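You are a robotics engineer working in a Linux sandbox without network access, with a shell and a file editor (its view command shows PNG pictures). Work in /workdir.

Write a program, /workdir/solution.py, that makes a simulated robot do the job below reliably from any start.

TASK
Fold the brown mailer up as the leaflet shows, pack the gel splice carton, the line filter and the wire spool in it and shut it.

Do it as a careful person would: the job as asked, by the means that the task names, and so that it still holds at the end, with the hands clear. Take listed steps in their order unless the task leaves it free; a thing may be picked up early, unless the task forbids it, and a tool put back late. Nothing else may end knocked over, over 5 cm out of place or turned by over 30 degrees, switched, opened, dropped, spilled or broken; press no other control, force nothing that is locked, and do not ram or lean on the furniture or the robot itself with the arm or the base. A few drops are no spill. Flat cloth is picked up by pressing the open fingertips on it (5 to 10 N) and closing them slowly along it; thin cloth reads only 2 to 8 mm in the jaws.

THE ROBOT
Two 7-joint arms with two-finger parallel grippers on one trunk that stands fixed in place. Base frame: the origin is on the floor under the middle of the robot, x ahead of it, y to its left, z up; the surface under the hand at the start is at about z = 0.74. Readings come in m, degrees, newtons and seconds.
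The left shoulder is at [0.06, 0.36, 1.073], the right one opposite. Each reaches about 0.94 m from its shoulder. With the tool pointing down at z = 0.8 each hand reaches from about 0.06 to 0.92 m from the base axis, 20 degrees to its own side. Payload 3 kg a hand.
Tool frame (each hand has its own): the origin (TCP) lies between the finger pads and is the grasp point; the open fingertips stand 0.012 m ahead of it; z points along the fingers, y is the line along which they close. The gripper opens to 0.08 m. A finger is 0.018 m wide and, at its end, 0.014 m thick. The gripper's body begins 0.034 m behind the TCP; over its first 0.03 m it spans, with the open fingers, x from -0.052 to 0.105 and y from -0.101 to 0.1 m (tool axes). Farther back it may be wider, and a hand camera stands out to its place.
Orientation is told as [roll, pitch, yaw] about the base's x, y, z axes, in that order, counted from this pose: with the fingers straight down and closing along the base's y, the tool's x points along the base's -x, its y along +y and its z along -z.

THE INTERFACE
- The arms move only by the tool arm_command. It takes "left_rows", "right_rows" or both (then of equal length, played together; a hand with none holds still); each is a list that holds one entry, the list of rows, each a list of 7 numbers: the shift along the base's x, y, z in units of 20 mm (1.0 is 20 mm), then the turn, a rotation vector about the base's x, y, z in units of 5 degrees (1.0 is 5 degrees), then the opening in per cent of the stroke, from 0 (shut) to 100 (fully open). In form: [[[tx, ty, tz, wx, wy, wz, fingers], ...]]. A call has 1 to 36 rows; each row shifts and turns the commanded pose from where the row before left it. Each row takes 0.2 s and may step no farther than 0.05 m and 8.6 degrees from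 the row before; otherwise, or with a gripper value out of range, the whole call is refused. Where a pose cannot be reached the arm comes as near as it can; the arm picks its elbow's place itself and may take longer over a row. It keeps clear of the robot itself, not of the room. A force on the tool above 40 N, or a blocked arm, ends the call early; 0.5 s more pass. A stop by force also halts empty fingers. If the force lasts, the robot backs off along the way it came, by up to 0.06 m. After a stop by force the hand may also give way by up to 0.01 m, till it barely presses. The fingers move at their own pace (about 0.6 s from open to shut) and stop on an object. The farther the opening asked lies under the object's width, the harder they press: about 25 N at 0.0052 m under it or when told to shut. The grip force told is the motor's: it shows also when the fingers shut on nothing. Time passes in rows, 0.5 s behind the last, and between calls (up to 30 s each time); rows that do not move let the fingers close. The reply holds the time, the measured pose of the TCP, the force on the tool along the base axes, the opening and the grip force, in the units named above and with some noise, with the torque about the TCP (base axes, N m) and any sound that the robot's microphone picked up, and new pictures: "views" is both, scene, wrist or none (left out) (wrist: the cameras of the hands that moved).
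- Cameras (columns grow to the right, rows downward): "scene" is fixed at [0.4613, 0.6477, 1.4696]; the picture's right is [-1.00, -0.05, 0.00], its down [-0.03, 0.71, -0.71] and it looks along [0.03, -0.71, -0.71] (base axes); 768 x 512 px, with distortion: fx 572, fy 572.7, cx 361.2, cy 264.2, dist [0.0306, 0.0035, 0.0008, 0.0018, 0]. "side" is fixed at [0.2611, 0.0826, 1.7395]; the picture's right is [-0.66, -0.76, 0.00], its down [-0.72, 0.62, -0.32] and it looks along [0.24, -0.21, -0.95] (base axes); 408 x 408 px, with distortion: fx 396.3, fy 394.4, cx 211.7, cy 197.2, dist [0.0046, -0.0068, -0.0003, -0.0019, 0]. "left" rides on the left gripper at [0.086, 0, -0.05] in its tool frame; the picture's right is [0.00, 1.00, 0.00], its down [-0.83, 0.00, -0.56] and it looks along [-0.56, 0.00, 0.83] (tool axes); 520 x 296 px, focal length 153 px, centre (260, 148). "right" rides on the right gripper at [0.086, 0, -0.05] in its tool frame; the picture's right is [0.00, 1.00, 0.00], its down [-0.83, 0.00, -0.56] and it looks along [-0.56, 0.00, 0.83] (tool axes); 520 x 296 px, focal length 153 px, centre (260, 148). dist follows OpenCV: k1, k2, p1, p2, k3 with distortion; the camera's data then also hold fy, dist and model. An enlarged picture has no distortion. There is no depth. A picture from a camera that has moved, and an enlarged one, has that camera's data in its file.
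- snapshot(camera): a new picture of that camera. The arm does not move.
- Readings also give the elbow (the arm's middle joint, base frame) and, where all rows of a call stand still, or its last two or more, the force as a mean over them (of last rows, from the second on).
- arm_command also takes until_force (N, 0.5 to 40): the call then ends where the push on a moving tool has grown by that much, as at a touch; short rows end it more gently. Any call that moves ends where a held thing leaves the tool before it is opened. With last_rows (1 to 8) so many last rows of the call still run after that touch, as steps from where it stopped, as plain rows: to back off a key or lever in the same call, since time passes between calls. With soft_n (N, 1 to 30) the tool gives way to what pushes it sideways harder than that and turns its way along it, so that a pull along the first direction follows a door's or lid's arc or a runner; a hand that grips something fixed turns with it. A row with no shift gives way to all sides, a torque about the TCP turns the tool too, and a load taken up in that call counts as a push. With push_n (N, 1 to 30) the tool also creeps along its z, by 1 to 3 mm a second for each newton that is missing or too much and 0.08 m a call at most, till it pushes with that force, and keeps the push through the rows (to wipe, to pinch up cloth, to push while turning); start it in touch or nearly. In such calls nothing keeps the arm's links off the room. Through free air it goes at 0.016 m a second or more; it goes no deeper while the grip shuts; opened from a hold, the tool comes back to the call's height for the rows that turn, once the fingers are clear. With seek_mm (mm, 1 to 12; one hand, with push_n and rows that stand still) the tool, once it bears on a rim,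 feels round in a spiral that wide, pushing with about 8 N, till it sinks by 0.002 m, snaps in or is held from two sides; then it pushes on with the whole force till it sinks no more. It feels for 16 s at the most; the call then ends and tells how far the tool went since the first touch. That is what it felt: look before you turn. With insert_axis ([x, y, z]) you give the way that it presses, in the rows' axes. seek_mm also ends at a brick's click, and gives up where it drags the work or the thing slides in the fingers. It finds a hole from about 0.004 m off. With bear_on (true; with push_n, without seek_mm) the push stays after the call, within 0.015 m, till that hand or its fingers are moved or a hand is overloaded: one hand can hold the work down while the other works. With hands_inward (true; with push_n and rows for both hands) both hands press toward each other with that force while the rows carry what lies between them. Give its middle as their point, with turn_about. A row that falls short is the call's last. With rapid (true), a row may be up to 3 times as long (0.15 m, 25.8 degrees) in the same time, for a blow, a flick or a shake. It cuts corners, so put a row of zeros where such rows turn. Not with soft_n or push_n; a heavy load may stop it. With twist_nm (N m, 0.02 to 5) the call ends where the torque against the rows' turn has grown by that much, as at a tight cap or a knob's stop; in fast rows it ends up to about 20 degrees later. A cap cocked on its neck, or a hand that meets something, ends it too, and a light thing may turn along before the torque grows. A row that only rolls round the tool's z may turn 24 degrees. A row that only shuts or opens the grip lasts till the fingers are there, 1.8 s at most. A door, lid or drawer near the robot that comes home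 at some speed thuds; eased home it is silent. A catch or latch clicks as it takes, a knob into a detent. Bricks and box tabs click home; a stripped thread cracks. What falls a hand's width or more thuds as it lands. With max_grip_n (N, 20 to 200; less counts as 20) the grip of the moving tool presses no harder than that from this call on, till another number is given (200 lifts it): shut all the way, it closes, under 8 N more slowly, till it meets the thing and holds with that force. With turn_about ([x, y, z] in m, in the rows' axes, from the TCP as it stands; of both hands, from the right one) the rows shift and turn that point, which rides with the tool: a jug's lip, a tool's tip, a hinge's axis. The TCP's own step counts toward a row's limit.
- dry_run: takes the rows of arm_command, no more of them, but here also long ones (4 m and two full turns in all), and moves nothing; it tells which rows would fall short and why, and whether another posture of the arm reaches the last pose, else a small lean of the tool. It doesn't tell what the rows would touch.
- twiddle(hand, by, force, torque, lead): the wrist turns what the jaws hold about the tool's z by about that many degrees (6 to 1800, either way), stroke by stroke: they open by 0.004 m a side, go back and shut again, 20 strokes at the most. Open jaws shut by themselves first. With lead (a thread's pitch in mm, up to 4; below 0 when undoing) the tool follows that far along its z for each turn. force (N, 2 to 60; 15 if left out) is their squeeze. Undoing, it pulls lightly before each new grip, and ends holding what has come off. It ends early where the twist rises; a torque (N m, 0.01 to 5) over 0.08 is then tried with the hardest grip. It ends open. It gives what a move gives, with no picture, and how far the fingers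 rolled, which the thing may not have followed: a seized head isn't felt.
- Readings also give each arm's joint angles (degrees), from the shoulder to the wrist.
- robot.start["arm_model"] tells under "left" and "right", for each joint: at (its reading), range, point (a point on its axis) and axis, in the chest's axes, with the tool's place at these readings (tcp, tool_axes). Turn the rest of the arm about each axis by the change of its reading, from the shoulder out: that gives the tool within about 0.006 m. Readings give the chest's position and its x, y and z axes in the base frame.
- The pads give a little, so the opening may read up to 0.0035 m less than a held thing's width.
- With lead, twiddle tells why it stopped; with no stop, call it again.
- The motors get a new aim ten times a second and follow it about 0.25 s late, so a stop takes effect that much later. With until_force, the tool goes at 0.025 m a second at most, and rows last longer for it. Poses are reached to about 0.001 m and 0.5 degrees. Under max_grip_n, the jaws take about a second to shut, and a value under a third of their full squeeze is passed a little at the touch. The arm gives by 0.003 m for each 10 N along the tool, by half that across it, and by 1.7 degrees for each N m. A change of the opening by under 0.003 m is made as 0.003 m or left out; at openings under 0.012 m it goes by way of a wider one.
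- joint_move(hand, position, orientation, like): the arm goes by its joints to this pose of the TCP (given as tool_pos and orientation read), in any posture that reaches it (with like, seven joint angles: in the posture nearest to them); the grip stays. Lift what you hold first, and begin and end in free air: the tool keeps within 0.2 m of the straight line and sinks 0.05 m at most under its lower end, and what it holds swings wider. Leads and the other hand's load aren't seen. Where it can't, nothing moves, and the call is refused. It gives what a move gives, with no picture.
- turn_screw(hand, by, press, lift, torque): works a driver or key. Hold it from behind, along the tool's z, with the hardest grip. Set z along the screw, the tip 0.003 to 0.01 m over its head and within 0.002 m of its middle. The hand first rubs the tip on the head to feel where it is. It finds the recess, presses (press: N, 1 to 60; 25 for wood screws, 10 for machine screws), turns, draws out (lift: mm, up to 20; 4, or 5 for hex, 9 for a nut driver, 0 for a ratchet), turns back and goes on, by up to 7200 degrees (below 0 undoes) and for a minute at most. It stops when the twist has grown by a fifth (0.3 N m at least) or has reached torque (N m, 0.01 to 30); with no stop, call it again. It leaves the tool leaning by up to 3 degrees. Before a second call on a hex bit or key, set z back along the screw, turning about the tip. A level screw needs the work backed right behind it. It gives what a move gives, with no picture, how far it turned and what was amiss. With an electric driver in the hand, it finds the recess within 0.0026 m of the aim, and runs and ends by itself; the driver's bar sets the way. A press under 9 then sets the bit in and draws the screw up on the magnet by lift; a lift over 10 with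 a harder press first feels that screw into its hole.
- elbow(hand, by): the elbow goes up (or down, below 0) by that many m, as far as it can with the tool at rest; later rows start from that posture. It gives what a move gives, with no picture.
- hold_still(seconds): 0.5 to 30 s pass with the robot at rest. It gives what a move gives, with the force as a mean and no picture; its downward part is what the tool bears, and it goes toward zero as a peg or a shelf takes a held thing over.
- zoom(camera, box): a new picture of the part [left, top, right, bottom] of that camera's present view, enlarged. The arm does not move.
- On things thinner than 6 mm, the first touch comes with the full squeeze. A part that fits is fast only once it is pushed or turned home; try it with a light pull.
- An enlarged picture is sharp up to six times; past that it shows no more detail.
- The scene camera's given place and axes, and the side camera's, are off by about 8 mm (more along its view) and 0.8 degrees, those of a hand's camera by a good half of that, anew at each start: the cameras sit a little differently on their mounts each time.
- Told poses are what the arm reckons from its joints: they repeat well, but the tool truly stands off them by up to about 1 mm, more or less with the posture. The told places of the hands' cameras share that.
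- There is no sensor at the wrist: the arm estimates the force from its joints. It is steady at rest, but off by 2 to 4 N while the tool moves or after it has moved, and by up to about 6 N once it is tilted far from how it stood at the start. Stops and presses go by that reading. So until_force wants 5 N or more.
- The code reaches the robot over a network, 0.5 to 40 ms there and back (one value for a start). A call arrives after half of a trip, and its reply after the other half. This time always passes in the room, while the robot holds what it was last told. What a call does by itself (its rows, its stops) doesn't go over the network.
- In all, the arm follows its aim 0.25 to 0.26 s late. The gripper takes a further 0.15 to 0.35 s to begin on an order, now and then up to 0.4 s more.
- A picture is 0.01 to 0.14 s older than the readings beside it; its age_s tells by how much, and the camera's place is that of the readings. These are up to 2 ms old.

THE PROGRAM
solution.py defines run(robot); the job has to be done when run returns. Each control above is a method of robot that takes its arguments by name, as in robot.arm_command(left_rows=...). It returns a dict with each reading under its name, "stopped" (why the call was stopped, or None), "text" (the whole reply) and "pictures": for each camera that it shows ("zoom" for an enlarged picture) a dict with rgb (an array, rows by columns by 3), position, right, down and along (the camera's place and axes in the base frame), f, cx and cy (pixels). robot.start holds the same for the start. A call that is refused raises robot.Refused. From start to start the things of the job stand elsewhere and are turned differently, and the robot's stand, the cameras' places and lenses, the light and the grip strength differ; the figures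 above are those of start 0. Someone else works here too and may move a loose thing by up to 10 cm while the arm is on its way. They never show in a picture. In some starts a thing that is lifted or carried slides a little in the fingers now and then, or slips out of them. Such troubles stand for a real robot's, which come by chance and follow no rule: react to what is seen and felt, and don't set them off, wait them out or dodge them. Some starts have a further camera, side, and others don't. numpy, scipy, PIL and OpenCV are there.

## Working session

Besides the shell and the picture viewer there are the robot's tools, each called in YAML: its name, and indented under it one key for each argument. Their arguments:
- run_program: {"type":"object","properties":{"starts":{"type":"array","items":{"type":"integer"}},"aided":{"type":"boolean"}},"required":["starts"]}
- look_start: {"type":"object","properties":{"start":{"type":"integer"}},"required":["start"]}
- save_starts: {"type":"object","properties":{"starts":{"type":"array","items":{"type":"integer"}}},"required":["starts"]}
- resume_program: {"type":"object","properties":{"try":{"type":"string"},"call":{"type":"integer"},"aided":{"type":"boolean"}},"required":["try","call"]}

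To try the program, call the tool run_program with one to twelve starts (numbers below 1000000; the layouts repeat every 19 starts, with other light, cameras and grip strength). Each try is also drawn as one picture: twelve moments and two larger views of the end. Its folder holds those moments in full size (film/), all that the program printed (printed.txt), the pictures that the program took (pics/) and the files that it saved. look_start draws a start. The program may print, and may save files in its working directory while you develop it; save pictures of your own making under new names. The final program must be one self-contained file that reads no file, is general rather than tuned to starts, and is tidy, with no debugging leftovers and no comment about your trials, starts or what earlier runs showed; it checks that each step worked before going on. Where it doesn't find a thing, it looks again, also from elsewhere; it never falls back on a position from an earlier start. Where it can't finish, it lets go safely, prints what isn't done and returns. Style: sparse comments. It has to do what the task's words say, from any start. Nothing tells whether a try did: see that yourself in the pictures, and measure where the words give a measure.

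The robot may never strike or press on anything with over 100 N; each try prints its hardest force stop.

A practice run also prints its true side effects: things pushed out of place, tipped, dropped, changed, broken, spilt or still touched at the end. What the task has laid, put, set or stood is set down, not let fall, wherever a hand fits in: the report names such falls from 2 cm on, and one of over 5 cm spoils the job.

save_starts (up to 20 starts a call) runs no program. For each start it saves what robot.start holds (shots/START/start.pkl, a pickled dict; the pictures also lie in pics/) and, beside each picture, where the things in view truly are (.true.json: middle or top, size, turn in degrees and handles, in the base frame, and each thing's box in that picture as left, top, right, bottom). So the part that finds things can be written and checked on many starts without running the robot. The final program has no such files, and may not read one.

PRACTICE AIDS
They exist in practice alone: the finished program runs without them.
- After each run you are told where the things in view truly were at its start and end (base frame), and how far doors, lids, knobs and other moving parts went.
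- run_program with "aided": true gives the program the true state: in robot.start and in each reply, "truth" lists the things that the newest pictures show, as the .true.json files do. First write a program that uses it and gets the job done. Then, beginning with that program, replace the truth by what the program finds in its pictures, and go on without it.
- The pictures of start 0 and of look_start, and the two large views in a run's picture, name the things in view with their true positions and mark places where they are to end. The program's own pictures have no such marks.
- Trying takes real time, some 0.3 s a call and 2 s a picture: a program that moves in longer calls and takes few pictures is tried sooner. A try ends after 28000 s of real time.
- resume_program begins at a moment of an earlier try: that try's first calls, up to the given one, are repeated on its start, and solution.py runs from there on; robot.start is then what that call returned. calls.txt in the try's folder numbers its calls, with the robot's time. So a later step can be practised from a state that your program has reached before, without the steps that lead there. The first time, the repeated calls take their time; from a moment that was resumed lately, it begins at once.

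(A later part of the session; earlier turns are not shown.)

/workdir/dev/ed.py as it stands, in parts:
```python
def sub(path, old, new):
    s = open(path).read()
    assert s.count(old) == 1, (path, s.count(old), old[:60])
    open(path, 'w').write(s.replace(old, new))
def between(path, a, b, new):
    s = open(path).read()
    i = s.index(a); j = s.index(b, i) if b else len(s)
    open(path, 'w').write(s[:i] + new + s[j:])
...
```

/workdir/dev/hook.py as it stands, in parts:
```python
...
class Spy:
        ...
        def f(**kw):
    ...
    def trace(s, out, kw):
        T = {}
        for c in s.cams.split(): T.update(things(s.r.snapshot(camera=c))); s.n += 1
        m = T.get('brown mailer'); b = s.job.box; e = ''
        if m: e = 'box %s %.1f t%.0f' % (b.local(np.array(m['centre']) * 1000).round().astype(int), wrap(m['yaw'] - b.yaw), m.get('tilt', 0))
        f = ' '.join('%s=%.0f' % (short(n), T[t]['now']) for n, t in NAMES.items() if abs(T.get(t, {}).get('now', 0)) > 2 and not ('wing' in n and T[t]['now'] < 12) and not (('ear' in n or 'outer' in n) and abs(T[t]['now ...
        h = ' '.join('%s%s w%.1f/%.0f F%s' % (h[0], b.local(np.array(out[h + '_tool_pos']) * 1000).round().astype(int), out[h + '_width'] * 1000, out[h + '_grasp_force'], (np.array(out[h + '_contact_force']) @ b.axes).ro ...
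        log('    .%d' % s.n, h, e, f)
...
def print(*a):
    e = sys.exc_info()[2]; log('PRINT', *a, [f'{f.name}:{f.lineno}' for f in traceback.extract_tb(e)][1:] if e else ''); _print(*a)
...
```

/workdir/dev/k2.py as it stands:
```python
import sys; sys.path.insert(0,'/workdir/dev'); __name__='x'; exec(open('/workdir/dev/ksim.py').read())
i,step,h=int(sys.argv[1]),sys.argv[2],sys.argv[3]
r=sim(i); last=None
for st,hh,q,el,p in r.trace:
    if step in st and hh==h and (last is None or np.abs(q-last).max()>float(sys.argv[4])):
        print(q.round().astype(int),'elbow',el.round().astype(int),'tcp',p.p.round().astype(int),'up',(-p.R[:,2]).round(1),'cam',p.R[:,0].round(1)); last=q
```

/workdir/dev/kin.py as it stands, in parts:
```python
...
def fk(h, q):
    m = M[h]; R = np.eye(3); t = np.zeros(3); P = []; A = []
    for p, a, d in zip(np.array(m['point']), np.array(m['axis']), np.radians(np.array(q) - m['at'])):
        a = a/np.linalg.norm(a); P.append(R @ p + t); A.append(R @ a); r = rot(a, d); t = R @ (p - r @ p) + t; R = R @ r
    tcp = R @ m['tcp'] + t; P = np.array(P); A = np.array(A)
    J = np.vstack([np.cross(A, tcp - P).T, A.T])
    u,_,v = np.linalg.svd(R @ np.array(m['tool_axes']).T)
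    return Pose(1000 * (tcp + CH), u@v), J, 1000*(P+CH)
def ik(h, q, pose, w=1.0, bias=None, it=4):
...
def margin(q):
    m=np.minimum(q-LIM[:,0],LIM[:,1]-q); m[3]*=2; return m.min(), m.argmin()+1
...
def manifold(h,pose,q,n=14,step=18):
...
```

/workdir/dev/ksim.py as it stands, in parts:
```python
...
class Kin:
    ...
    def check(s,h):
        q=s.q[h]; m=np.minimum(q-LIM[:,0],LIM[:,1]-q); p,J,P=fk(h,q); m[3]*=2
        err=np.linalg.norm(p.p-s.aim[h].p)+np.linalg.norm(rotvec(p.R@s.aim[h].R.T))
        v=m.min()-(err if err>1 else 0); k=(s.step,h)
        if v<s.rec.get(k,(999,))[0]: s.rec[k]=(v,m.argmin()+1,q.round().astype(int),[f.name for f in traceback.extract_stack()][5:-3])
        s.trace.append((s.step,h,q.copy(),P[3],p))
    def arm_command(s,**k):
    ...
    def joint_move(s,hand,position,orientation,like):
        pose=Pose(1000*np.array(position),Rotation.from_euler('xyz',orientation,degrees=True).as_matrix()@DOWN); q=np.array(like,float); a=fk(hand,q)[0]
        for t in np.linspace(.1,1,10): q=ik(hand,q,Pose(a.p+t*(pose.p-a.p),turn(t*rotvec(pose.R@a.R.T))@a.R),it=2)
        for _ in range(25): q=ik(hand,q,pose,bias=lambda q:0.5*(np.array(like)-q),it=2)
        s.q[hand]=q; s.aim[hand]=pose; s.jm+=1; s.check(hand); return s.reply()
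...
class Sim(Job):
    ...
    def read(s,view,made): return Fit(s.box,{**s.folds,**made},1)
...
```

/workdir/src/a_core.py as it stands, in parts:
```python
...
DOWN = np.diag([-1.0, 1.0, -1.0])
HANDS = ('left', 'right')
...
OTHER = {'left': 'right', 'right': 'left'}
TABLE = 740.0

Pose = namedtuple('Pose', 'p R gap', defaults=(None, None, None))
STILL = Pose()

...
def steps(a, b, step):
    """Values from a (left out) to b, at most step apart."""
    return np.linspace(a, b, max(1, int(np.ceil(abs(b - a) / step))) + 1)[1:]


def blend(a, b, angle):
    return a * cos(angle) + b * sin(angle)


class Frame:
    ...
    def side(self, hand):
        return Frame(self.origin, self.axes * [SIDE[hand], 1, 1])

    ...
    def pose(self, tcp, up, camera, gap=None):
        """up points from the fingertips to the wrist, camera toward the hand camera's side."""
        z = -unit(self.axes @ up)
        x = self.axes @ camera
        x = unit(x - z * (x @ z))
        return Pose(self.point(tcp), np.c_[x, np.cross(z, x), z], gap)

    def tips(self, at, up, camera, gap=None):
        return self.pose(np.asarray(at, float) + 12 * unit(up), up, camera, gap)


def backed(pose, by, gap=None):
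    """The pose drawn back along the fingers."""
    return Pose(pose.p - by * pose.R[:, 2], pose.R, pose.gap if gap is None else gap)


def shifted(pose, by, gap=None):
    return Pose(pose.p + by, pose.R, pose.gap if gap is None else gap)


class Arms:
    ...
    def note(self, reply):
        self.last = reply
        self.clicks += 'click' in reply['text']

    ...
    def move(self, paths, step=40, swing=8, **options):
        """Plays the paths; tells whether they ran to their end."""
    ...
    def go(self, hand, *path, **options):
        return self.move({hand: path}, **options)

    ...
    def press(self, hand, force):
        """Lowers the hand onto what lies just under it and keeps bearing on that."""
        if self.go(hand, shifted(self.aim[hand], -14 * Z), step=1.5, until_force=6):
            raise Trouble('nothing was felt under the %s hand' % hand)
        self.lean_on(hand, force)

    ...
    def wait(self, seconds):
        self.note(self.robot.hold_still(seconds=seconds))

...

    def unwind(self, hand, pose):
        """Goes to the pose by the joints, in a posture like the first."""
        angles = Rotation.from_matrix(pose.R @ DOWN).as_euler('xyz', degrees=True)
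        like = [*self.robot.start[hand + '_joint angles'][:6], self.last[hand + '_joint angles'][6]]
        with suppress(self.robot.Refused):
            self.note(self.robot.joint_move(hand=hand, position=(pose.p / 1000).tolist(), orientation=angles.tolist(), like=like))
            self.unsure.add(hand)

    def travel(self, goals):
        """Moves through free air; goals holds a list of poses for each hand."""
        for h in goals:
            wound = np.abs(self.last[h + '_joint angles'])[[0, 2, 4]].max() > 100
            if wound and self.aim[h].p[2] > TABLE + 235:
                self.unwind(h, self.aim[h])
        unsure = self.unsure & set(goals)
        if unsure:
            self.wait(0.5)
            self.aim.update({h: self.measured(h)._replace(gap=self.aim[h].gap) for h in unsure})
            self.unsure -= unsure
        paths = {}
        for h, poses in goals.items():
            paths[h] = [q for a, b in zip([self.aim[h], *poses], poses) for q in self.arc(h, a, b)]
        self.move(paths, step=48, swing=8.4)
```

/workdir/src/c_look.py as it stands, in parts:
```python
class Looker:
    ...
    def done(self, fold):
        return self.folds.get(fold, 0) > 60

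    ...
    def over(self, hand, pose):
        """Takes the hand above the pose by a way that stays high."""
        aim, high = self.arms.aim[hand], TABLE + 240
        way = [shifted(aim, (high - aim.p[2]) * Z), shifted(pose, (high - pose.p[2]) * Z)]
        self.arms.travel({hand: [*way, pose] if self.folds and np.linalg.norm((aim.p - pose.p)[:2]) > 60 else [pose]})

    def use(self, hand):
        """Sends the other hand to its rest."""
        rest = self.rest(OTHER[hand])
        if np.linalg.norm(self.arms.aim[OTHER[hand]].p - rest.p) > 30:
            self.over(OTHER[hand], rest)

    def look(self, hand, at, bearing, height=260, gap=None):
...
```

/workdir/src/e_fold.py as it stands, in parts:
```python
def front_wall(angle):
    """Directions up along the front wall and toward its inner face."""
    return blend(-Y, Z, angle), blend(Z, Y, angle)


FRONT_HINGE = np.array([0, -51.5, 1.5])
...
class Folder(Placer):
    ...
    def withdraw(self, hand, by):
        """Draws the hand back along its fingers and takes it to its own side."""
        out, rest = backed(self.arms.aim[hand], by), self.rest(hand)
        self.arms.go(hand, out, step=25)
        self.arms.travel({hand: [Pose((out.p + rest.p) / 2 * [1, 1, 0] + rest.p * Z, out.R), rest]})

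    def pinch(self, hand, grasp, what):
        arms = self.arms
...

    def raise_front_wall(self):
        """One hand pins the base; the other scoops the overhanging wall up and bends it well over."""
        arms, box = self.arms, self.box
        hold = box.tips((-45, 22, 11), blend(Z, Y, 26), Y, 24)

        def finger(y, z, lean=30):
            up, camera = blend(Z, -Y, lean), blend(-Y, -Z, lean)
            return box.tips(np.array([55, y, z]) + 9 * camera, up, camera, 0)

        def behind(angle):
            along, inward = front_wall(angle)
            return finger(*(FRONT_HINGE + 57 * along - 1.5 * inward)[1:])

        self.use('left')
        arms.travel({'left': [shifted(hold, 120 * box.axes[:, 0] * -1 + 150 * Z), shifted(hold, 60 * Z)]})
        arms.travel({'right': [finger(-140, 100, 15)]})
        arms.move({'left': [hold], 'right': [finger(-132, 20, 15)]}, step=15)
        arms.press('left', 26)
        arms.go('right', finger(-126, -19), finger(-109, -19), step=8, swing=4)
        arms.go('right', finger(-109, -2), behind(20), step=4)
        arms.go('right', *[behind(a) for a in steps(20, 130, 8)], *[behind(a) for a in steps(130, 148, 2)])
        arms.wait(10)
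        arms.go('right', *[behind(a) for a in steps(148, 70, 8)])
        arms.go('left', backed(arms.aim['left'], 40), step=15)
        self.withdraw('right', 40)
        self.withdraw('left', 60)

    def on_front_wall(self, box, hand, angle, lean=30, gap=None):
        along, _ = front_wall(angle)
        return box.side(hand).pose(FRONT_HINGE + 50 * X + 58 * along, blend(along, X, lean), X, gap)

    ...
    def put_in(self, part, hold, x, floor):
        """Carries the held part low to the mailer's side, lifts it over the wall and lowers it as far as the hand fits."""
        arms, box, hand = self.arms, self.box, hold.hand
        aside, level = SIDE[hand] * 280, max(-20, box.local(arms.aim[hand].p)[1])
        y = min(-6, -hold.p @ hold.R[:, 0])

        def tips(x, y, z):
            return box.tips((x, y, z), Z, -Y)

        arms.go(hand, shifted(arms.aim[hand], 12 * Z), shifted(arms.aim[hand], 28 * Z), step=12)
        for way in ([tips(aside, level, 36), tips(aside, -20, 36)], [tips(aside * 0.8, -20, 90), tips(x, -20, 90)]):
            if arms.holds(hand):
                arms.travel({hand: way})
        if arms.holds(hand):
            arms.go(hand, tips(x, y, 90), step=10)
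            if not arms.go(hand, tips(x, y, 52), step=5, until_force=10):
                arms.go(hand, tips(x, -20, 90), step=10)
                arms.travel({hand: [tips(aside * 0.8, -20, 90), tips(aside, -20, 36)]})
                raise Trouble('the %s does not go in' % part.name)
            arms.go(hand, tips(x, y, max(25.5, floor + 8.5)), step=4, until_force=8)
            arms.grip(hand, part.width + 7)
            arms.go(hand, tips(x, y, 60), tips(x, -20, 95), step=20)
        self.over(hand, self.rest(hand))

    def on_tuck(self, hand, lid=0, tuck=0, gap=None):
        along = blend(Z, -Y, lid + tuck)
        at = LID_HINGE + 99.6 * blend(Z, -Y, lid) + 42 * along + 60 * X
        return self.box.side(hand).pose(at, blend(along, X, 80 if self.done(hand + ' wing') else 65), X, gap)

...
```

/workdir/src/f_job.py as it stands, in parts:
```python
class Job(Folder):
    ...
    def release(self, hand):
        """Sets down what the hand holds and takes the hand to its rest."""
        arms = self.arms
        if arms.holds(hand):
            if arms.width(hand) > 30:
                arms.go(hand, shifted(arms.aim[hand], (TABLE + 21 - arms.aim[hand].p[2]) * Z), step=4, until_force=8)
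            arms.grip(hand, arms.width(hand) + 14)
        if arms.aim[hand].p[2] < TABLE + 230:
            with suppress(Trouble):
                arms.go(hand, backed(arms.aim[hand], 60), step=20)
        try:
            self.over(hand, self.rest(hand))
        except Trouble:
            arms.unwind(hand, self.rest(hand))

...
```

```bash
cd /workdir; cp -r src src_062; python3 - <<'E'
exec(open('dev/ed.py').read())
between(A,"    def unwind(self, hand, pose):","        unsure = self.unsure & set(goals)",'''    def unwind(self, hand, pose):
        """Goes to the pose by the joints, in a posture like the first."""
        angles = Rotation.from_matrix(pose.R @ DOWN).as_euler('xyz', degrees=True)
        like = [*self.robot.start[hand + '_joint angles'][:6], self.last[hand + '_joint angles'][6]]
        with suppress(self.robot.Refused):
            self.note(self.robot.joint_move(hand=hand, position=(pose.p / 1000).tolist(), orientation=angles.tolist(), like=like))
            self.unsure.add(hand)

    def wound(self, hand):
        """Whether the elbow has drifted round, which would bring later moves up against the joints' ends."""
        return np.abs(self.last[hand + '_joint angles'])[[2, 4]].max() > 25

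    def travel(self, goals):
        """Moves through free air; goals holds a list of poses for each hand."""
''')
sub(C,'''    def use(self, hand):
        """Sends the other hand to its rest."""
        rest = self.rest(OTHER[hand])
        if np.linalg.norm(self.arms.aim[OTHER[hand]].p - rest.p) > 30:
            self.over(OTHER[hand], rest)
''','''    def retire(self, hand):
        rest = self.rest(hand)
        if np.linalg.norm(self.arms.aim[hand].p - rest.p) > 30:
            self.over(hand, rest)
        if self.arms.wound(hand):
            self.arms.unwind(hand, rest)

    def use(self, hand):
        self.retire(OTHER[hand])
''')
sub(E,'''rest.p * Z, out.R), rest]})
''','''rest.p * Z, out.R), rest]})
        self.retire(hand)
''')
sub(E,"        self.over(hand, self.rest(hand))\n","        self.retire(hand)\n")
sub(F,"            self.over(hand, self.rest(hand))\n","            self.retire(hand)\n")
between(E,"    def raise_front_wall(self):","    def on_front_wall",'''    def raise_front_wall(self):
        """One hand pins the base; the other scoops the overhanging wall up and bends it well over."""
        hand = 'right' if self.box.origin[1] > 0 else 'left'
        arms, box, holder = self.arms, self.box.side(hand), OTHER[hand]
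        hold = box.tips((-68, 22, 11), blend(Z, Y, 26), Y, 24)

        def finger(y, z, lean):
            up, camera = blend(Z, -Y, lean), blend(-Y, -Z, lean)
            return box.tips(np.array([30, y, z]) + 9 * camera, up, camera, 0)

        def behind(angle):
            along, inward = front_wall(angle)
            return finger(*(FRONT_HINGE + 57 * along - 1.5 * inward)[1:], min(30, 20 + angle / 6))

        for h in HANDS:
            self.retire(h)
        arms.travel({holder: [shifted(hold, 150 * Z - 100 * box.axes[:, 0]), shifted(hold, 60 * Z)]})
        arms.travel({hand: [finger(-130, 100, 10)]})
        arms.move({holder: [hold], hand: [finger(-132, 20, 15)]}, step=15)
        arms.press(holder, 26)
        arms.go(hand, finger(-126, -23, 20), finger(-109.5, -23, 20), step=8, swing=4)
        arms.go(hand, finger(-109, -2, 22), behind(20), step=4)
        arms.go(hand, *[behind(a) for a in steps(20, 130, 8)], *[behind(a) for a in steps(130, 148, 2)])
        arms.wait(10)
        arms.go(hand, *[behind(a) for a in steps(148, 70, 8)])
        arms.go(holder, backed(arms.aim[holder], 40), step=15)
        self.withdraw(hand, 40)
        self.withdraw(holder, 60)

''')
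sub(E,'''42 * along + 60 * X
        return self.box.side(hand).pose(at, blend(along, X, 80 if self.done(hand + ' wing') else 65), X, gap)''','''42 * along + 62 * X
        return self.box.side(hand).pose(at, blend(along, X, 80 if self.done(hand + ' wing') else 65), -X, gap)''')
E
cat dev/ed.py; python3 dev/ksim.py 20 2>&1 | cut -c1-230
```

```text
def sub(path, old, new):
    s = open(path).read()
    assert s.count(old) == 1, (path, s.count(old), old[:60])
    open(path, 'w').write(s.replace(old, new))
def between(path, a, b, new):
    s = open(path).read()
    i = s.index(a); j = s.index(b, i) if b else len(s)
    open(path, 'w').write(s[:i] + new + s[j:])
A, B, C, D, E, F = ['src/%s.py' % n for n in ('a_core', 'b_vision', 'c_look', 'd_place', 'e_fold', 'f_job')]
H = 'dev/hook.py'
('find the mailer and the parts', 'left') 15:j4=15 1:j4=16 18:j4=17 9:j4=17 14:j4=18 [  3 -35  -6 166  -5  49 -43] sim/set_up/survey/travel
('find the mailer and the parts', 'right') 11:j4=13 14:j4=15 9:j4=16 1:j4=17 [  2 -38   6 167   5  50 -27] set_up/survey/look/travel
('raise the front wall', 'right') 16:j1=-319 10:j7=-30 18:j7=-27 12:j7=-25 15:j7=-24 8:j7=-24 [ 164   44 -133  174   -1   21   72] front/raise_front_wall/withdraw/travel
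('raise the front wall', 'left') 11:j7=-35 13:j7=-33 6:j7=-33 2:j7=-19 3:j4=8 18:j4=9 [ 39  31  26 145 -96  30 119] sim/front/raise_front_wall/go
('fold in the right ears', 'left') 9:j4=11 11:j4=11 14:j4=11 13:j4=11 10:j4=12 16:j4=12 [ 54 -27 -29 169  23  26 -83] ears/let_go/withdraw/travel
('fold in the right ears', 'right') 11:j4=14 13:j4=15 1:j4=16 14:j4=16 9:j4=17 [ 74   1 -36 167 -25   9 -28] sim/ears/fold_front_ear/go
('fold in the left ears', 'right') 1:j4=10 13:j4=10 16:j4=12 11:j4=13 14:j4=13 9:j4=13 [ 60 -29 -37 169  13  26 -76] ears/let_go/withdraw/travel
('fold in the left ears', 'left') 16:j4=13 1:j4=16 14:j4=17 9:j4=17 8:j4=17 15:j4=18 [ 75   6 -35 167 -17   3 -32] sim/ears/fold_front_ear/go
('raise the back wall', 'left') 16:j4=18 9:j4=20 14:j4=20 1:j4=20 13:j4=20 [  6 -33  -2 165  -1  48 -40] use/retire/over/travel
('raise the back wall', 'right') 16:j6=3 9:j6=4 14:j6=4 11:j6=5 3:j6=9 1:j6=9 [ -1  28  23 159 -47 -30 -25] sim/back/raise_back_wall/go
('lock the right side', 'right') 11:j4=18 1:j4=19 13:j4=19 9:j4=20 14:j4=20 [  5 -33  -1 165  -1  48 -40] side/roll_side/withdraw/retire
('lock the right side', 'left') 16:j4=18 1:j4=19 9:j4=20 [ -1 -33   6 165   4  48 -44] roll_side/let_go/withdraw/retire
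('lock the left side', 'right') 11:j4=18 1:j4=19 13:j4=19 14:j4=20 9:j4=20 [  0 -33   5 165   3  48 -43] roll_side/let_go/withdraw/travel
('lock the left side', 'left') 16:j4=18 1:j4=19 14:j4=20 9:j4=20 13:j4=20 [  7 -33  -3 165  -2  48 -39] side/roll_side/withdraw/retire
('pack the gel splice carton', 'left') 16:j4=18 1:j4=19 14:j4=20 9:j4=20 13:j4=20 [  7 -33  -3 165  -2  48 -39] use/retire/over/travel
('pack the gel splice carton', 'right') 11:j4=14 13:j4=15 1:j4=17 14:j4=17 9:j4=17 16:j4=19 [-16   3  28 167  -8  10  20] sim/pack/put_in/travel
('pack the line filter', 'right') 3:j7=-3 8:j4=10 11:j4=15 1:j4=17 13:j4=17 14:j4=17 [-33  21  25 158 -69   9 119] sim/pack/take/go
('pack the wire spool', 'right') 11:j4=18 1:j4=19 13:j4=19 14:j4=20 9:j4=20 [  9 -33  -5 165  -4  48 -38] use/retire/over/travel
('pack the wire spool', 'left') 16:j4=14 1:j4=16 14:j4=17 9:j4=17 13:j4=17 11:j4=19 [  8   3   6 167  -1  10  15] sim/pack/put_in/travel
('fold in the right wing', 'left') 16:j4=18 1:j4=19 9:j4=20 14:j4=20 [ 13 -33 -10 165  -7  48 -35] fold_wings_and_tuck/let_go/withdraw/travel
('fold in the right wing', 'right') 11:j4=18 16:j4=19 1:j4=19 13:j4=19 14:j4=19 9:j4=19 [  6 -33  -3 165   6  47 -49] wing/fold_wings_and_tuck/withdraw/travel
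('fold in the left wing', 'right') 16:j4=15 11:j4=16 13:j4=16 14:j4=17 1:j4=17 9:j4=17 [ 14 -32  -3 167  28  42 -33] fold_wings_and_tuck/let_go/withdraw/travel
('fold in the left wing', 'left') 16:j4=18 1:j4=18 9:j4=19 11:j4=19 13:j4=19 14:j4=20 [  9 -33  -7 165   3  47 -47] wing/fold_wings_and_tuck/withdraw/travel
('shut the lid', 'left') 16:j4=18 1:j4=19 9:j4=20 14:j4=20 13:j4=20 [  5 -33   0 165   0  48 -40] shut/shut_lid/withdraw/travel
('shut the lid', 'right') 11:j4=14 13:j4=16 1:j4=16 14:j4=16 16:j4=16 9:j4=17 [ 14 -25  -3 167  24  36 -69] shut/shut_lid/steady/travel
rows [2055, 1971, 2468, 2354, 1907, 2091, 2403, 2169, 1898, 1971, 2117, 1992, 2286, 1947, 2079, 2050, 2084, 2100, 2025] joint moves [4, 3, 5, 8, 10, 9, 8, 7, 6, 5, 8, 7, 6, 6, 6, 7, 8, 4, 7]
```

```bash
cd /workdir; cat > dev/k4.py <<'E'
import sys; sys.path.insert(0,'/workdir/dev'); __name__='x'; exec(open('/workdir/dev/ksim.py').read())
def follow(h,q,poses):
    worst=(999,0,q)
    for p in poses:
        q=ik(h,q,p,it=3); m,j=margin(q); err=np.linalg.norm(fk(h,q)[0].p-p.p); m-=err if err>1 else 0
        if m<worst[0]: worst=(m,j,q)
    return worst,q
for i in map(int,sys.argv[3:]):
    r=Kin(i); j=Sim(r); j.i=i; name=sys.argv[1]; f=getattr(j,name)
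    def g(*a,**k):
        g.a=len(r.trace); g.q=dict(r.q); g.aim=dict(r.aim); f(*a,**k); g.b=len(r.trace); raise StopIteration
    setattr(j,name,g)
    try:
        for n,ff,*a in j.steps(): ff(*a)
    except StopIteration: pass
    h=sys.argv[2] if sys.argv[2] in HANDS else ('right' if j.box.origin[1]>0 else 'left')
    print('start',i,h,j.box.origin.round())
    poses=[p for st,hh,q,el,p in r.trace[g.a:g.b] if hh==h]
    for c in manifold(h,g.aim[h],g.q[h],6,24):
        (m,jj,q),e=follow(h,c,poses); print('  ',c.round().astype(int),'-> m%.0f j%d'%(m,jj),q.round().astype(int),'end',e.round().astype(int))
E
sed -i 's/        s.trace.append((s.step,h,q.copy(),P\[3\],p))/        s.trace.append((s.step,h,q.copy(),P[3],s.aim[h]))/' dev/ksim.py; python3 dev/k4.py raise_front_wall auto 16 13 10 8 2
```

```text
start 16 right [336.  44. 740.]
   [133 -27 -69 139 -31  55  85] -> m-67 j1 [ 164  -32 -111  151  -81   41  119] end [ 95 -99 -68 156 -74 107  27]
   [121 -18 -58 140 -20  51  76] -> m-194 j1 [ 164   52 -116  174   35   34   44] end [ 151   45 -132  162   38   58  -58]
   [106 -13 -44 141 -12  50  71] -> m-245 j1 [ 164   38 -129  174    1   20   72] end [ 152   44 -132  162   38   58  -57]
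   [ 89 -11 -27 141  -7  49  67] -> m-274 j1 [ 164   44 -133  174   -1   21   72] end [ 152   44 -132  162   38   58  -57]
   [ 73 -10 -11 141  -2  49  63] -> m-274 j1 [ 164   44 -133  174   -1   21   72] end [ 152   44 -132  162   38   58  -57]
   [ 56 -10   6 141   1  49  61] -> m-274 j1 [ 164   44 -133  174   -1   21   72] end [ 152   44 -132  162   38   58  -57]
   [ 39 -10  22 141   5  49  58] -> m-274 j1 [ 164   44 -133  174   -1   21   72] end [ 152   44 -132  162   38   58  -57]
   [ 23 -12  38 141  10  49  54] -> m-19 j2 [ -22   99   75  152 -129  110  119] end [-85  99 112 156 -74 107  27]
   [  7 -16  54 140  17  51  49] -> m10 j4 [ 17 -25  41 169  25  31  14] end [ 11 -32   6 164   4  48 -32]
   [ -6 -24  66 140  27  54  41] -> m11 j4 [  8 -31  44 168  30  39  -2] end [  1 -33  17 164  12  48 -38]
   [-15 -35  73 138  40  60  32] -> m13 j4 [  0 -49  51 167  32  47   6] end [ -8 -35  26 164  19  50 -43]
   [-22 -50  76 137  52  70  23] -> m16 j4 [ -7 -56  59 166  42  52  -2] end [-17 -38  37 163  28  53 -50]
   [-27 -65  76 135  63  82  17] -> m13 j2 [-26 -86 115 141 100  43  15] end [-31 -47  51 162  41  60 -60]
start 13 left [339. -10. 740.]
   [ 82 -85 -67 159 -67  94  18] -> m-21 j2 [ 150  -99 -115  154 -134  103  119] end [ 88 -99 -68 158 -73 107  21]
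   [ 75 -70 -64 160 -60  80  12] -> m-182 j1 [ 164   44 -117  174   26   33   48] end [ 153   42 -139  164   33   55  -59]
   [ 66 -57 -58 161 -50  68   5] -> m-220 j1 [ 164   31 -128  174   -7   20   76] end [ 153   42 -139  164   33   55  -59]
   [ 56 -47 -49 163 -40  59  -4] -> m-220 j1 [ 164   31 -128  174   -7   20   76] end [ 153   42 -139  164   33   55  -59]
   [ 44 -40 -37 164 -28  53 -12] -> m-11 j2 [ -28   99   82  160 -126  117  119] end [-92  99 112 158 -73 107  21]
   [ 32 -36 -23 165 -17  50 -21] -> m-15 j2 [ -30   99   71  157 -131  107  119] end [-92  99 112 158 -73 107  21]
   [ 19 -34  -8 165  -6  48 -29] -> m-16 j2 [ -30   99   68  156 -133  105  119] end [-92  99 112 158 -73 107  21]
   [  5 -34   6 165   5  48 -37] -> m10 j4 [ 12 -35  53 169  10  34  47] end [ 11 -34   0 166   0  48 -34]
   [ -8 -35  21 165  16  50 -46] -> m4 j3 [-72 -36 160 153  48 -12  44] end [ -6 -35  19 165  14  49 -45]
   [-20 -39  35 164  27  53 -54] -> m14 j4 [ -8 -50  48 167  32  54  -8] end [-14 -37  28 165  21  51 -50]
   [-32 -46  47 163  38  58 -63] -> m17 j4 [-16 -59  57 166  43  61 -17] end [-26 -42  41 164  32  55 -59]
   [-43 -56  57 162  49  67 -71] -> m6 j2 [-21 -93 115 146 107  49  12] end [-39 -51  53 162  44  63 -68]
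   [-52 -68  64 160  58  78 -79] -> m-1 j2 [-14 -99 114 149 107  57  16] end [-44 -57  58 162  50  68 -72]
start 10 right [385.  30. 740.]
   [ 86 -85 -68 158 -67  94  21] -> m-6 j2 [ 151  -99 -112  148 -131   98  119] end [ 92 -99 -68 157 -73 107  25]
   [ 79 -70 -65 159 -60  80  15] -> m-39 j1 [ 164  -37 -114  149  -87   43  119] end [ 92 -99 -68 157 -73 107  25]
   [ 71 -57 -59 161 -50  68   8] -> m-190 j1 [ 164   41 -127  174   16   22   50] end [ 158   40 -140  163   31   54  -54]
   [ 60 -46 -49 162 -40  59   0] -> m-262 j1 [ 164   52 -140  174    5   26   55] end [ 158   40 -140  163   31   54  -54]
   [ 48 -39 -37 163 -29  53  -9] -> m-262 j1 [ 164   52 -140  174    5   26   55] end [ 158   40 -140  163   31   54  -54]
   [ 36 -35 -24 164 -17  50 -18] -> m-262 j1 [ 164   52 -140  174    5   26   55] end [ 158   40 -140  163   31   54  -54]
   [ 22 -33  -9 165  -7  48 -26] -> m-2 j2 [-67  99 113 161 -84 112  74] end [-88  99 112 157 -73 107  25]
   [  9 -33   6 165   4  48 -34] -> m-2 j2 [-67  99 113 161 -84 112  74] end [-88  99 112 157 -73 107  25]
   [ -4 -34  20 164  15  49 -42] -> m10 j3 [-76 -38 154 150  32  -8  52] end [  0 -34  16 165  12  49 -40]
   [-17 -38  34 164  26  52 -50] -> m13 j4 [ -6 -48  50 168  35  45  -6] end [-12 -36  29 164  22  51 -47]
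   [-29 -44  47 163  37  57 -59] -> m15 j4 [-13 -55  58 166  46  51 -13] end [-23 -41  40 163  31  54 -54]
   [-40 -54  57 161  48  66 -67] -> m13 j2 [-34 -86 114 139 103  42   7] end [-35 -49  52 162  43  61 -64]
   [-49 -67  64 160  58  77 -75] -> m0 j2 [-27 -99 111 141 106  55  11] end [-45 -61  61 160  54  72 -72]
start 8 right [439.  20. 740.]
   [ 85 -57 -68 152 -56  71  12] -> m-28 j1 [ 164  -36 -118  146  -86   40  119] end [ 95 -99 -70 151 -77 108  21]
   [ 76 -44 -62 153 -45  60   4] -> m-101 j1 [ 164   35 -125  170   18   18   37] end [ 158   29 -146  158   21   49  -50]
   [ 66 -34 -53 154 -34  53  -5] -> m-183 j1 [ 164   39 -141  174    2   20   50] end [ 159   29 -146  158   21   49  -50]
   [ 53 -28 -40 155 -23  49 -13] -> m-192 j1 [ 164   41 -142  174    0   21   51] end [ 159   29 -146  158   21   49  -50]
   [ 39 -24 -25 156 -14  47 -20] -> m-192 j1 [ 164   41 -142  174    0   21   51] end [ 159   29 -146  158   21   49  -50]
   [ 24 -22 -10 156  -5  46 -26] -> m-2 j7 [-54   9 101 154 -82  31 119] end [-98  67 111 153 -61  78  12]
   [  9 -22   6 156   3  46 -32] -> m0 j7 [ 15  21  36 147 -72  23 119] end [-85  99 110 151 -77 108  21]
   [ -6 -23  22 156  12  46 -39] -> m11 j3 [-84 -39 153 147  23  -8  54] end [ -4 -25  16 158   9  46 -41]
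   [-20 -27  37 156  21  48 -46] -> m6 j3 [-83 -40 158 143  56  -7  26] end [-17 -28  29 158  18  48 -48]
   [-33 -32  50 155  31  52 -54] -> m17 j4 [-17 -46  57 165  46  37 -15] end [-28 -31  41 157  26  50 -54]
   [-45 -42  61 153  43  58 -62] -> m20 j4 [-25 -56  66 164  59  46 -24] end [-40 -38  53 156  37  55 -62]
   [-53 -54  67 152  54  68 -70] -> m10 j2 [-43 -89 113 135 104  43   3] end [-52 -51  64 155  50  65 -72]
   [-60 -69  71 150  63  81 -77] -> m0 j2 [-31 -99 109 140 105  56  10] end [-59 -63  68 153  59  75 -78]
start 2 left [491.  -2. 740.]
   [123   2 -79 129   3  50  42] -> m-19 j1 [ 164  -23 -125  147  -71   27  102] end [ 90 -71 -74 144 -66  83  10]
   [106   1 -62 129   1  50  43] -> m-14 j1 [ 164   30 -129  165   35   15   -2] end [ 157   18 -149  150   13   46  -47]
   [ 89   1 -45 129   0  50  44] -> m-75 j1 [ 164   29 -140  167   21   13    8] end [ 160   17 -152  150   11   46  -46]
   [ 72   0 -28 129   0  50  44] -> m-149 j1 [ 164   32 -153  172    5   14   21] end [ 160   17 -153  150   11   46  -46]
   [ 55   0 -11 129   0  50  44] -> m-171 j1 [ 164   33 -156  174  -13   11   43] end [ 161   17 -153  150   11   46  -46]
   [ 39   0   6 129   0  50  44] -> m0 j7 [ 53  25 -11 143 -78   6 119] end [-92  65 106 145 -63  79   8]
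   [ 22   0  23 129   0  50  44] -> m0 j7 [ 32  25  10 142 -85  14 119] end [-91  68 106 144 -64  81   9]
   [  5   0  40 129   0  50  44] -> m0 j7 [ 14  26  28 143 -86  20 119] end [-91  69 106 144 -65  82   9]
   [-12   1  57 129  -1  50  45] -> m0 j7 [  6  28  35 143 -88  24 119] end [-91  70 106 144 -66  82  10]
   [-29   1  74 129  -2  50  45] -> m2 j3 [-99 -38 162 147  33 -14  33] end [-25 -18  33 150  14  46 -48]
   [-42   7  87 129  -8  51  50] -> m4 j3 [-98 -38 160 148  27 -14  38] end [-21 -17  29 150  12  46 -47]
   [-43  19  90 128 -24  54  62] -> m0 j7 [  0  30  41 143 -90  27 119] end [-91  70 106 144 -66  83  10]
   [-42  33  92 127 -39  61  72] -> m0 j7 [-16  43  56 142 -99  42 119] end [-90  71 106 144 -66  83  10]
```

```bash
cd /workdir; python3 - <<'E'
exec(open('dev/ed.py').read())
between(A,"    def unwind(self, hand, pose):","    def travel(",'''    def set_posture(self, hand, pose, like):
        """Goes to the pose by the joints: left to drift, the elbow would bring later moves up against their ends."""
        angles = Rotation.from_matrix(pose.R @ DOWN).as_euler('xyz', degrees=True)
        with suppress(self.robot.Refused):
            self.note(self.robot.joint_move(hand=hand, position=(pose.p / 1000).tolist(), orientation=angles.tolist(), like=like))
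            self.unsure.add(hand)

''')
sub(A,"TABLE = 740.0\n","TABLE = 740.0\nELBOW_UP = [8, -28, 6, 160, 4, 47, -35]\nELBOW_BACK = [-35, -42, 50, 160, 39, 56, -62]\n")
between(C,"    def retire(self, hand):","    def use(",'''    def retire(self, hand, posture=ELBOW_UP):
        rest = self.rest(hand)
        if np.linalg.norm(self.arms.aim[hand].p - rest.p) > 30:
            self.over(hand, rest)
        if abs(self.arms.last[hand + '_joint angles'][2] - posture[2]) > 15:
            self.arms.set_posture(hand, rest, posture)

''')
sub(F,"arms.unwind(hand, self.rest(hand))","arms.set_posture(hand, self.rest(hand), ELBOW_UP)")
sub(E,'''        for h in HANDS:
            self.retire(h)
''','''        self.retire(holder)
        self.retire(hand, ELBOW_BACK)
''')
E
python3 dev/ksim.py 10 2>&1 | cut -c1-230;  python3 dev/k2.py 16 'front wall' right 15 | tail -22; python3 dev/k4.py take_front_wall right 16 | head -3; cat >> dev/k4.py <<'E'
E
sed 's/name=sys.argv\[1\]; f=getattr(j,name)/name=sys.argv[1]; f=getattr(j,name)/' dev/k4.py >/dev/null; python3 dev/k4.py back right 16 11 2
```

```text
('raise the front wall', 'right') 17:j3=-14 16:j7=-7 6:j4=10 [-122  -19  164  160   63    5   56] front/place_blank/take/go
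('raise the front wall', 'left') 6:j4=7 3:j4=8 18:j4=9 17:j4=10 10:j4=10 [ 23   9   2 170 -21   1  47] place_blank/push/push/go
('raise the back wall', 'right') 16:j6=0 1:j6=3 9:j6=3 14:j6=3 13:j6=4 11:j6=5 [ 11  27  11 157 -53 -33 -16] sim/back/raise_back_wall/go
rows [2055, 1971, 2468, 2354, 1907, 2091, 2403, 2169, 1898, 1971, 2117, 1992, 2286, 1947, 2079, 2050, 2084, 2100, 2025] joint moves [10, 10, 13, 14, 11, 10, 11, 10, 10, 10, 12, 10, 10, 10, 10, 11, 12, 10, 10]
[  8  12  21 137  -8  32  20] elbow [ 198 -312 1365] tcp [ 499 -114  875] up [-0. -0.  1.] cam [-1.  -0.3  0. ]
[ 13  28  15 123 -14  31  38] elbow [ 267 -292 1316] tcp [560 -89 823] up [-0. -0.  1.] cam [-1. -0.  0.]
[ 22   9  24 136  -6  36  51] elbow [ 163 -282 1373] tcp [412   6 904] up [-0. -0.  1.] cam [-1. -0.  0.]
[ 27  -7  30 141   5  45  54] elbow [  71 -308 1395] tcp [312  34 976] up [-0. -0.  1.] cam [-1. -0.  0.]
[ 30 -19  25 149  11  49  36] elbow [  15 -346 1396] tcp [301 -25 996] up [-0. -0.  1.] cam [-1.  -0.2  0. ]
[ 29 -25  17 156  10  48  18] elbow [  -7 -369 1393] tcp [322 -94 991] up [-0. -0.  1.] cam [-0.9 -0.3  0. ]
[ 27 -30   9 161   6  48   0] elbow [ -22 -387 1388] tcp [ 344 -163  987] up [-0. -0.  1.] cam [-0.9 -0.5  0. ]
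[ 23 -32   0 164   0  48 -17] elbow [ -29 -397 1385] tcp [ 366 -232  982] up [-0. -0.  1.] cam [-0.8 -0.6  0. ]
[-31 -46  50 162  40  59 -59] elbow [ -72 -208 1330] tcp [ 377 -266  980] up [-0. -0.  1.] cam [-0.7 -0.7  0. ]
[-23 -51  60 164  49  60 -41] elbow [-115 -210 1304] tcp [ 337 -204  951] up [-0.  0.  1.] cam [-0.8 -0.6  0. ]
[-15 -54  70 165  59  58 -23] elbow [-150 -224 1283] tcp [ 296 -142  922] up [-0.  0.  1.] cam [-0.9 -0.4 -0. ]
[ -9 -56  82 163  70  53  -4] elbow [-179 -238 1260] tcp [256 -80 894] up [-0.1 -0.   1. ] cam [-1.  -0.3 -0.1]
[ -9 -58  93 156  75  51  16] elbow [-194 -235 1237] tcp [215 -18 865] up [-0.2 -0.   1. ] cam [-1.  -0.1 -0.2]
[-15 -63 110 149  86  45  24] elbow [-205 -210 1191] tcp [193  13 796] up [-0.2 -0.   1. ] cam [-1.  -0.  -0.2]
[-30 -78 117 141  96  34  14] elbow [-178 -139 1104] tcp [318  14 779] up [-0.5 -0.   0.9] cam [-0.9 -0.  -0.5]
[-13 -72 112 149  84  36  29] elbow [-225 -215 1141] tcp [240  13 818] up [-0.5 -0.   0.9] cam [-0.9 -0.  -0.5]
[ -4 -68  92 162  71  43  22] elbow [-228 -256 1188] tcp [266 -57 908] up [-0.5  0.   0.9] cam [-0.9 -0.  -0.5]
[ -7 -69  70 164  52  57  11] elbow [-213 -247 1212] tcp [ 303 -127  980] up [-0.3  0.2  0.9] cam [-0.9 -0.1 -0.3]
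[-11 -62  63 165  49  57  -7] elbow [-183 -237 1254] tcp [ 322 -161  980] up [-0.2  0.1  1. ] cam [-1.  -0.2 -0.2]
[-17 -55  56 164  43  58 -23] elbow [-142 -228 1293] tcp [ 340 -196  980] up [-0.1  0.1  1. ] cam [-0.9 -0.4 -0.1]
[-22 -46  48 164  38  56 -45] elbow [ -95 -233 1331] tcp [ 365 -243  980] up [-0.  0.  1.] cam [-0.8 -0.6 -0. ]
[ 10 -32   8 164   5  48 -33] elbow [ -39 -366 1384] tcp [ 377 -266  980] up [-0. -0.  1.] cam [-0.7 -0.7  0. ]
start 16 right [336.  44. 740.]
   [ 81 -67 -64 159 -58  78  16] -> m999 j0 [ 81 -67 -64 159 -58  78  16] end [ 81 -67 -64 159 -58  78  16]
   [ 72 -54 -58 160 -49  66   9] -> m999 j0 [ 72 -54 -58 160 -49  66   9] end [ 72 -54 -58 160 -49  66   9]
start 16 right [404.  25. 740.]
   [ 73 -59 -61 160 -53  70   9] -> m1 j1 [ 163  -35 -122  143  -69   33    9] end [108 -35 -63 138 -34  64 -24]
   [ 63 -48 -53 161 -43  61   0] -> m25 j4 [ 69 -44 -53 162 -43  56   0] end [103 -31 -60 139 -30  62 -27]
   [ 51 -40 -41 162 -31  54  -8] -> m-146 j6 [ -12   22   64  101  160  -33 -209] end [ -12   22   64  101  160  -33 -209]
   [ 39 -35 -28 163 -20  50 -17] -> m9 j6 [-29  40  59 164   4 -24 -74] end [ 70 -17 -29 140 -10  56 -42]
   [ 25 -32 -14 164 -10  48 -25] -> m8 j6 [-20  33  45 163 -22 -25 -50] end [ 46 -15  -6 140  -2  55 -49]
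   [ 12 -31   1 164   1  47 -33] -> m6 j6 [ -8  30  31 160 -40 -27 -33] end [ 21 -16  18 140   6  55 -55]
   [ -2 -32  16 164  11  48 -41] -> m0 j6 [ 11  27  11 157 -53 -33 -16] end [ -9 -22  47 140  19  58 -65]
   [-15 -35  30 163  22  51 -49] -> m-139 j6 [  84   19  -55  101 -163  -33  113] end [  84   19  -55  101 -163  -33  113]
   [-27 -41  44 162  33  55 -57] -> m-1 j3 [-109  -15  164  147   99   12 -130] end [-77  31 121 139 -30  62 -27]
   [-38 -49  55 161  44  62 -66] -> m25 j4 [-34 -46  51 161  40  59 -62] end [-27 -33  62 138  33  63 -76]
   [-48 -61  62 159  55  72 -74] -> m29 j4 [-42 -62  66 159  58  71 -75] end [-40 -52  69 136  49  75 -88]
   [-56 -76  67 158  63  85 -80] -> m18 j2 [-39 -81 103 142  95  69 -91] end [-48 -70  69 134  61  90 -96]
   [-63 -91  68 157  71  99 -86] -> m0 j2 [-35 -99  97 144 101  87 -89] end [ -55  -87   66  133   71  105 -102]
start 11 right [405. -25. 740.]
   [ 69 -71 -65 159 -60  81   6] -> m25 j1 [ 139  -54 -107  148  -90   52   14] end [109 -54 -65 141 -49  76 -17]
   [ 61 -58 -59 161 -51  69  -2] -> m-7 j1 [ 164  -23 -144  152  -89   -2   17] end [ 94 -36 -55 143 -33  64 -30]
   [ 51 -47 -50 162 -40  60 -10] -> m19 j4 [ 63 -41 -49 165 -41  51 -11] end [ 86 -31 -49 144 -26  60 -35]
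   [ 39 -40 -38 164 -29  53 -19] -> m11 j6 [ -45   46   70  167   26  -22 -102] end [ 76 -27 -40 145 -20  58 -40]
   [ 26 -35 -24 164 -18  50 -27] -> m12 j6 [-38  36  54 168 -14 -21 -67] end [ 55 -22 -20 145  -9  56 -49]
   [ 13 -33 -10 165  -7  48 -35] -> m10 j6 [-29  32  42 166 -36 -23 -47] end [ 31 -20   3 145   1  55 -57]
   [  0 -33   5 165   4  48 -43] -> m5 j6 [-16  28  27 163 -52 -28 -31] end [  5 -23  28 145  13  56 -66]
   [-13 -34  20 165  15  49 -51] -> m-12 j6 [  9  26   3 159 -63 -33 -16] end [ -3 -25  35 145  17  57 -69]
   [-26 -38  34 164  26  52 -60] -> m-85 j3 [-122  -12  164  158   50    3  -86] end [-93  32 130 144 -27  61 -34]
   [-38 -44  46 163  37  57 -68] -> m19 j4 [-19 -41  39 164  31  52 -74] end [-16 -30  47 144  25  60 -76]
   [-49 -54  56 161  48  65 -77] -> m22 j4 [-36 -55  63 163  55  62 -80] end [-34 -45  61 142  42  69 -89]
   [-58 -66  63 160  57  77 -85] -> m25 j4 [ -53  -57  102  161  123   74 -134] end [-44 -62  66 140  54  82 -98]
   [-66 -81  67 158  66  90 -91] -> m10 j2 [-37 -89 103 149 101  76 -96] end [ -53  -79   66  139   65   97 -105]
start 2 right [465.  -5. 740.]
   [ 70 -43 -64 152 -45  60  -4] -> m-9 j1 [ 164  -30 -131  141  -65   28    0] end [100 -23 -64 133 -24  59 -40]
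   [ 60 -33 -55 153 -34  53 -13] -> m38 j4 [ 71 -27 -55 155 -33  45 -16] end [ 95 -20 -60 134 -20  58 -42]
   [ 47 -26 -42 154 -23  49 -21] -> m33 j6 [  -1   22   44  146   75    0 -126] end [ 69 -12 -36 134  -8  56 -51]
   [ 33 -22 -27 154 -14  47 -28] -> m19 j6 [-39  42  64 157  19 -14 -95] end [ 55 -10 -22 134  -5  55 -54]
   [ 18 -21 -12 155  -6  46 -34] -> m20 j6 [-37  39  55 158 -10 -13 -70] end [ 33 -10  -1 134   0  55 -58]
   [  3 -20   4 155   2  45 -40] -> m19 j6 [-34  38  48 156 -31 -14 -52] end [ 11 -10  21 134   4  55 -61]
   [-12 -21  20 155  10  46 -46] -> m18 j6 [-30  36  42 154 -48 -15 -36] end [-14 -14  44 134  11  56 -67]
   [-27 -24  35 154  19  47 -52] -> m16 j6 [-23  35  34 150 -66 -17 -18] end [-21 -16  51 134  14  57 -69]
   [-41 -29  49 153  29  51 -60] -> m-6 j3 [-120  -17  164  144   84   15 -125] end [-84  20 119 134 -21  58 -42]
   [-52 -38  60 152  40  56 -68] -> m28 j3 [ -91  -23  136  144   90   25 -125] end [-36 -23  65 133  25  60 -76]
   [-61 -50  68 151  51  65 -77] -> m44 j4 [-51 -51  73 152  57  61 -81] end [-50 -42  73 131  43  70 -90]
   [-68 -65  71 149  61  77 -84] -> m28 j2 [ -53  -71  106  139   90   59 -100] end [-57 -60  73 130  57  82 -99]
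   [-74 -80  72 148  70  91 -89] -> m10 j2 [-49 -89 101 139  99  76 -98] end [ -64  -77   70  128   68   97 -105]
```

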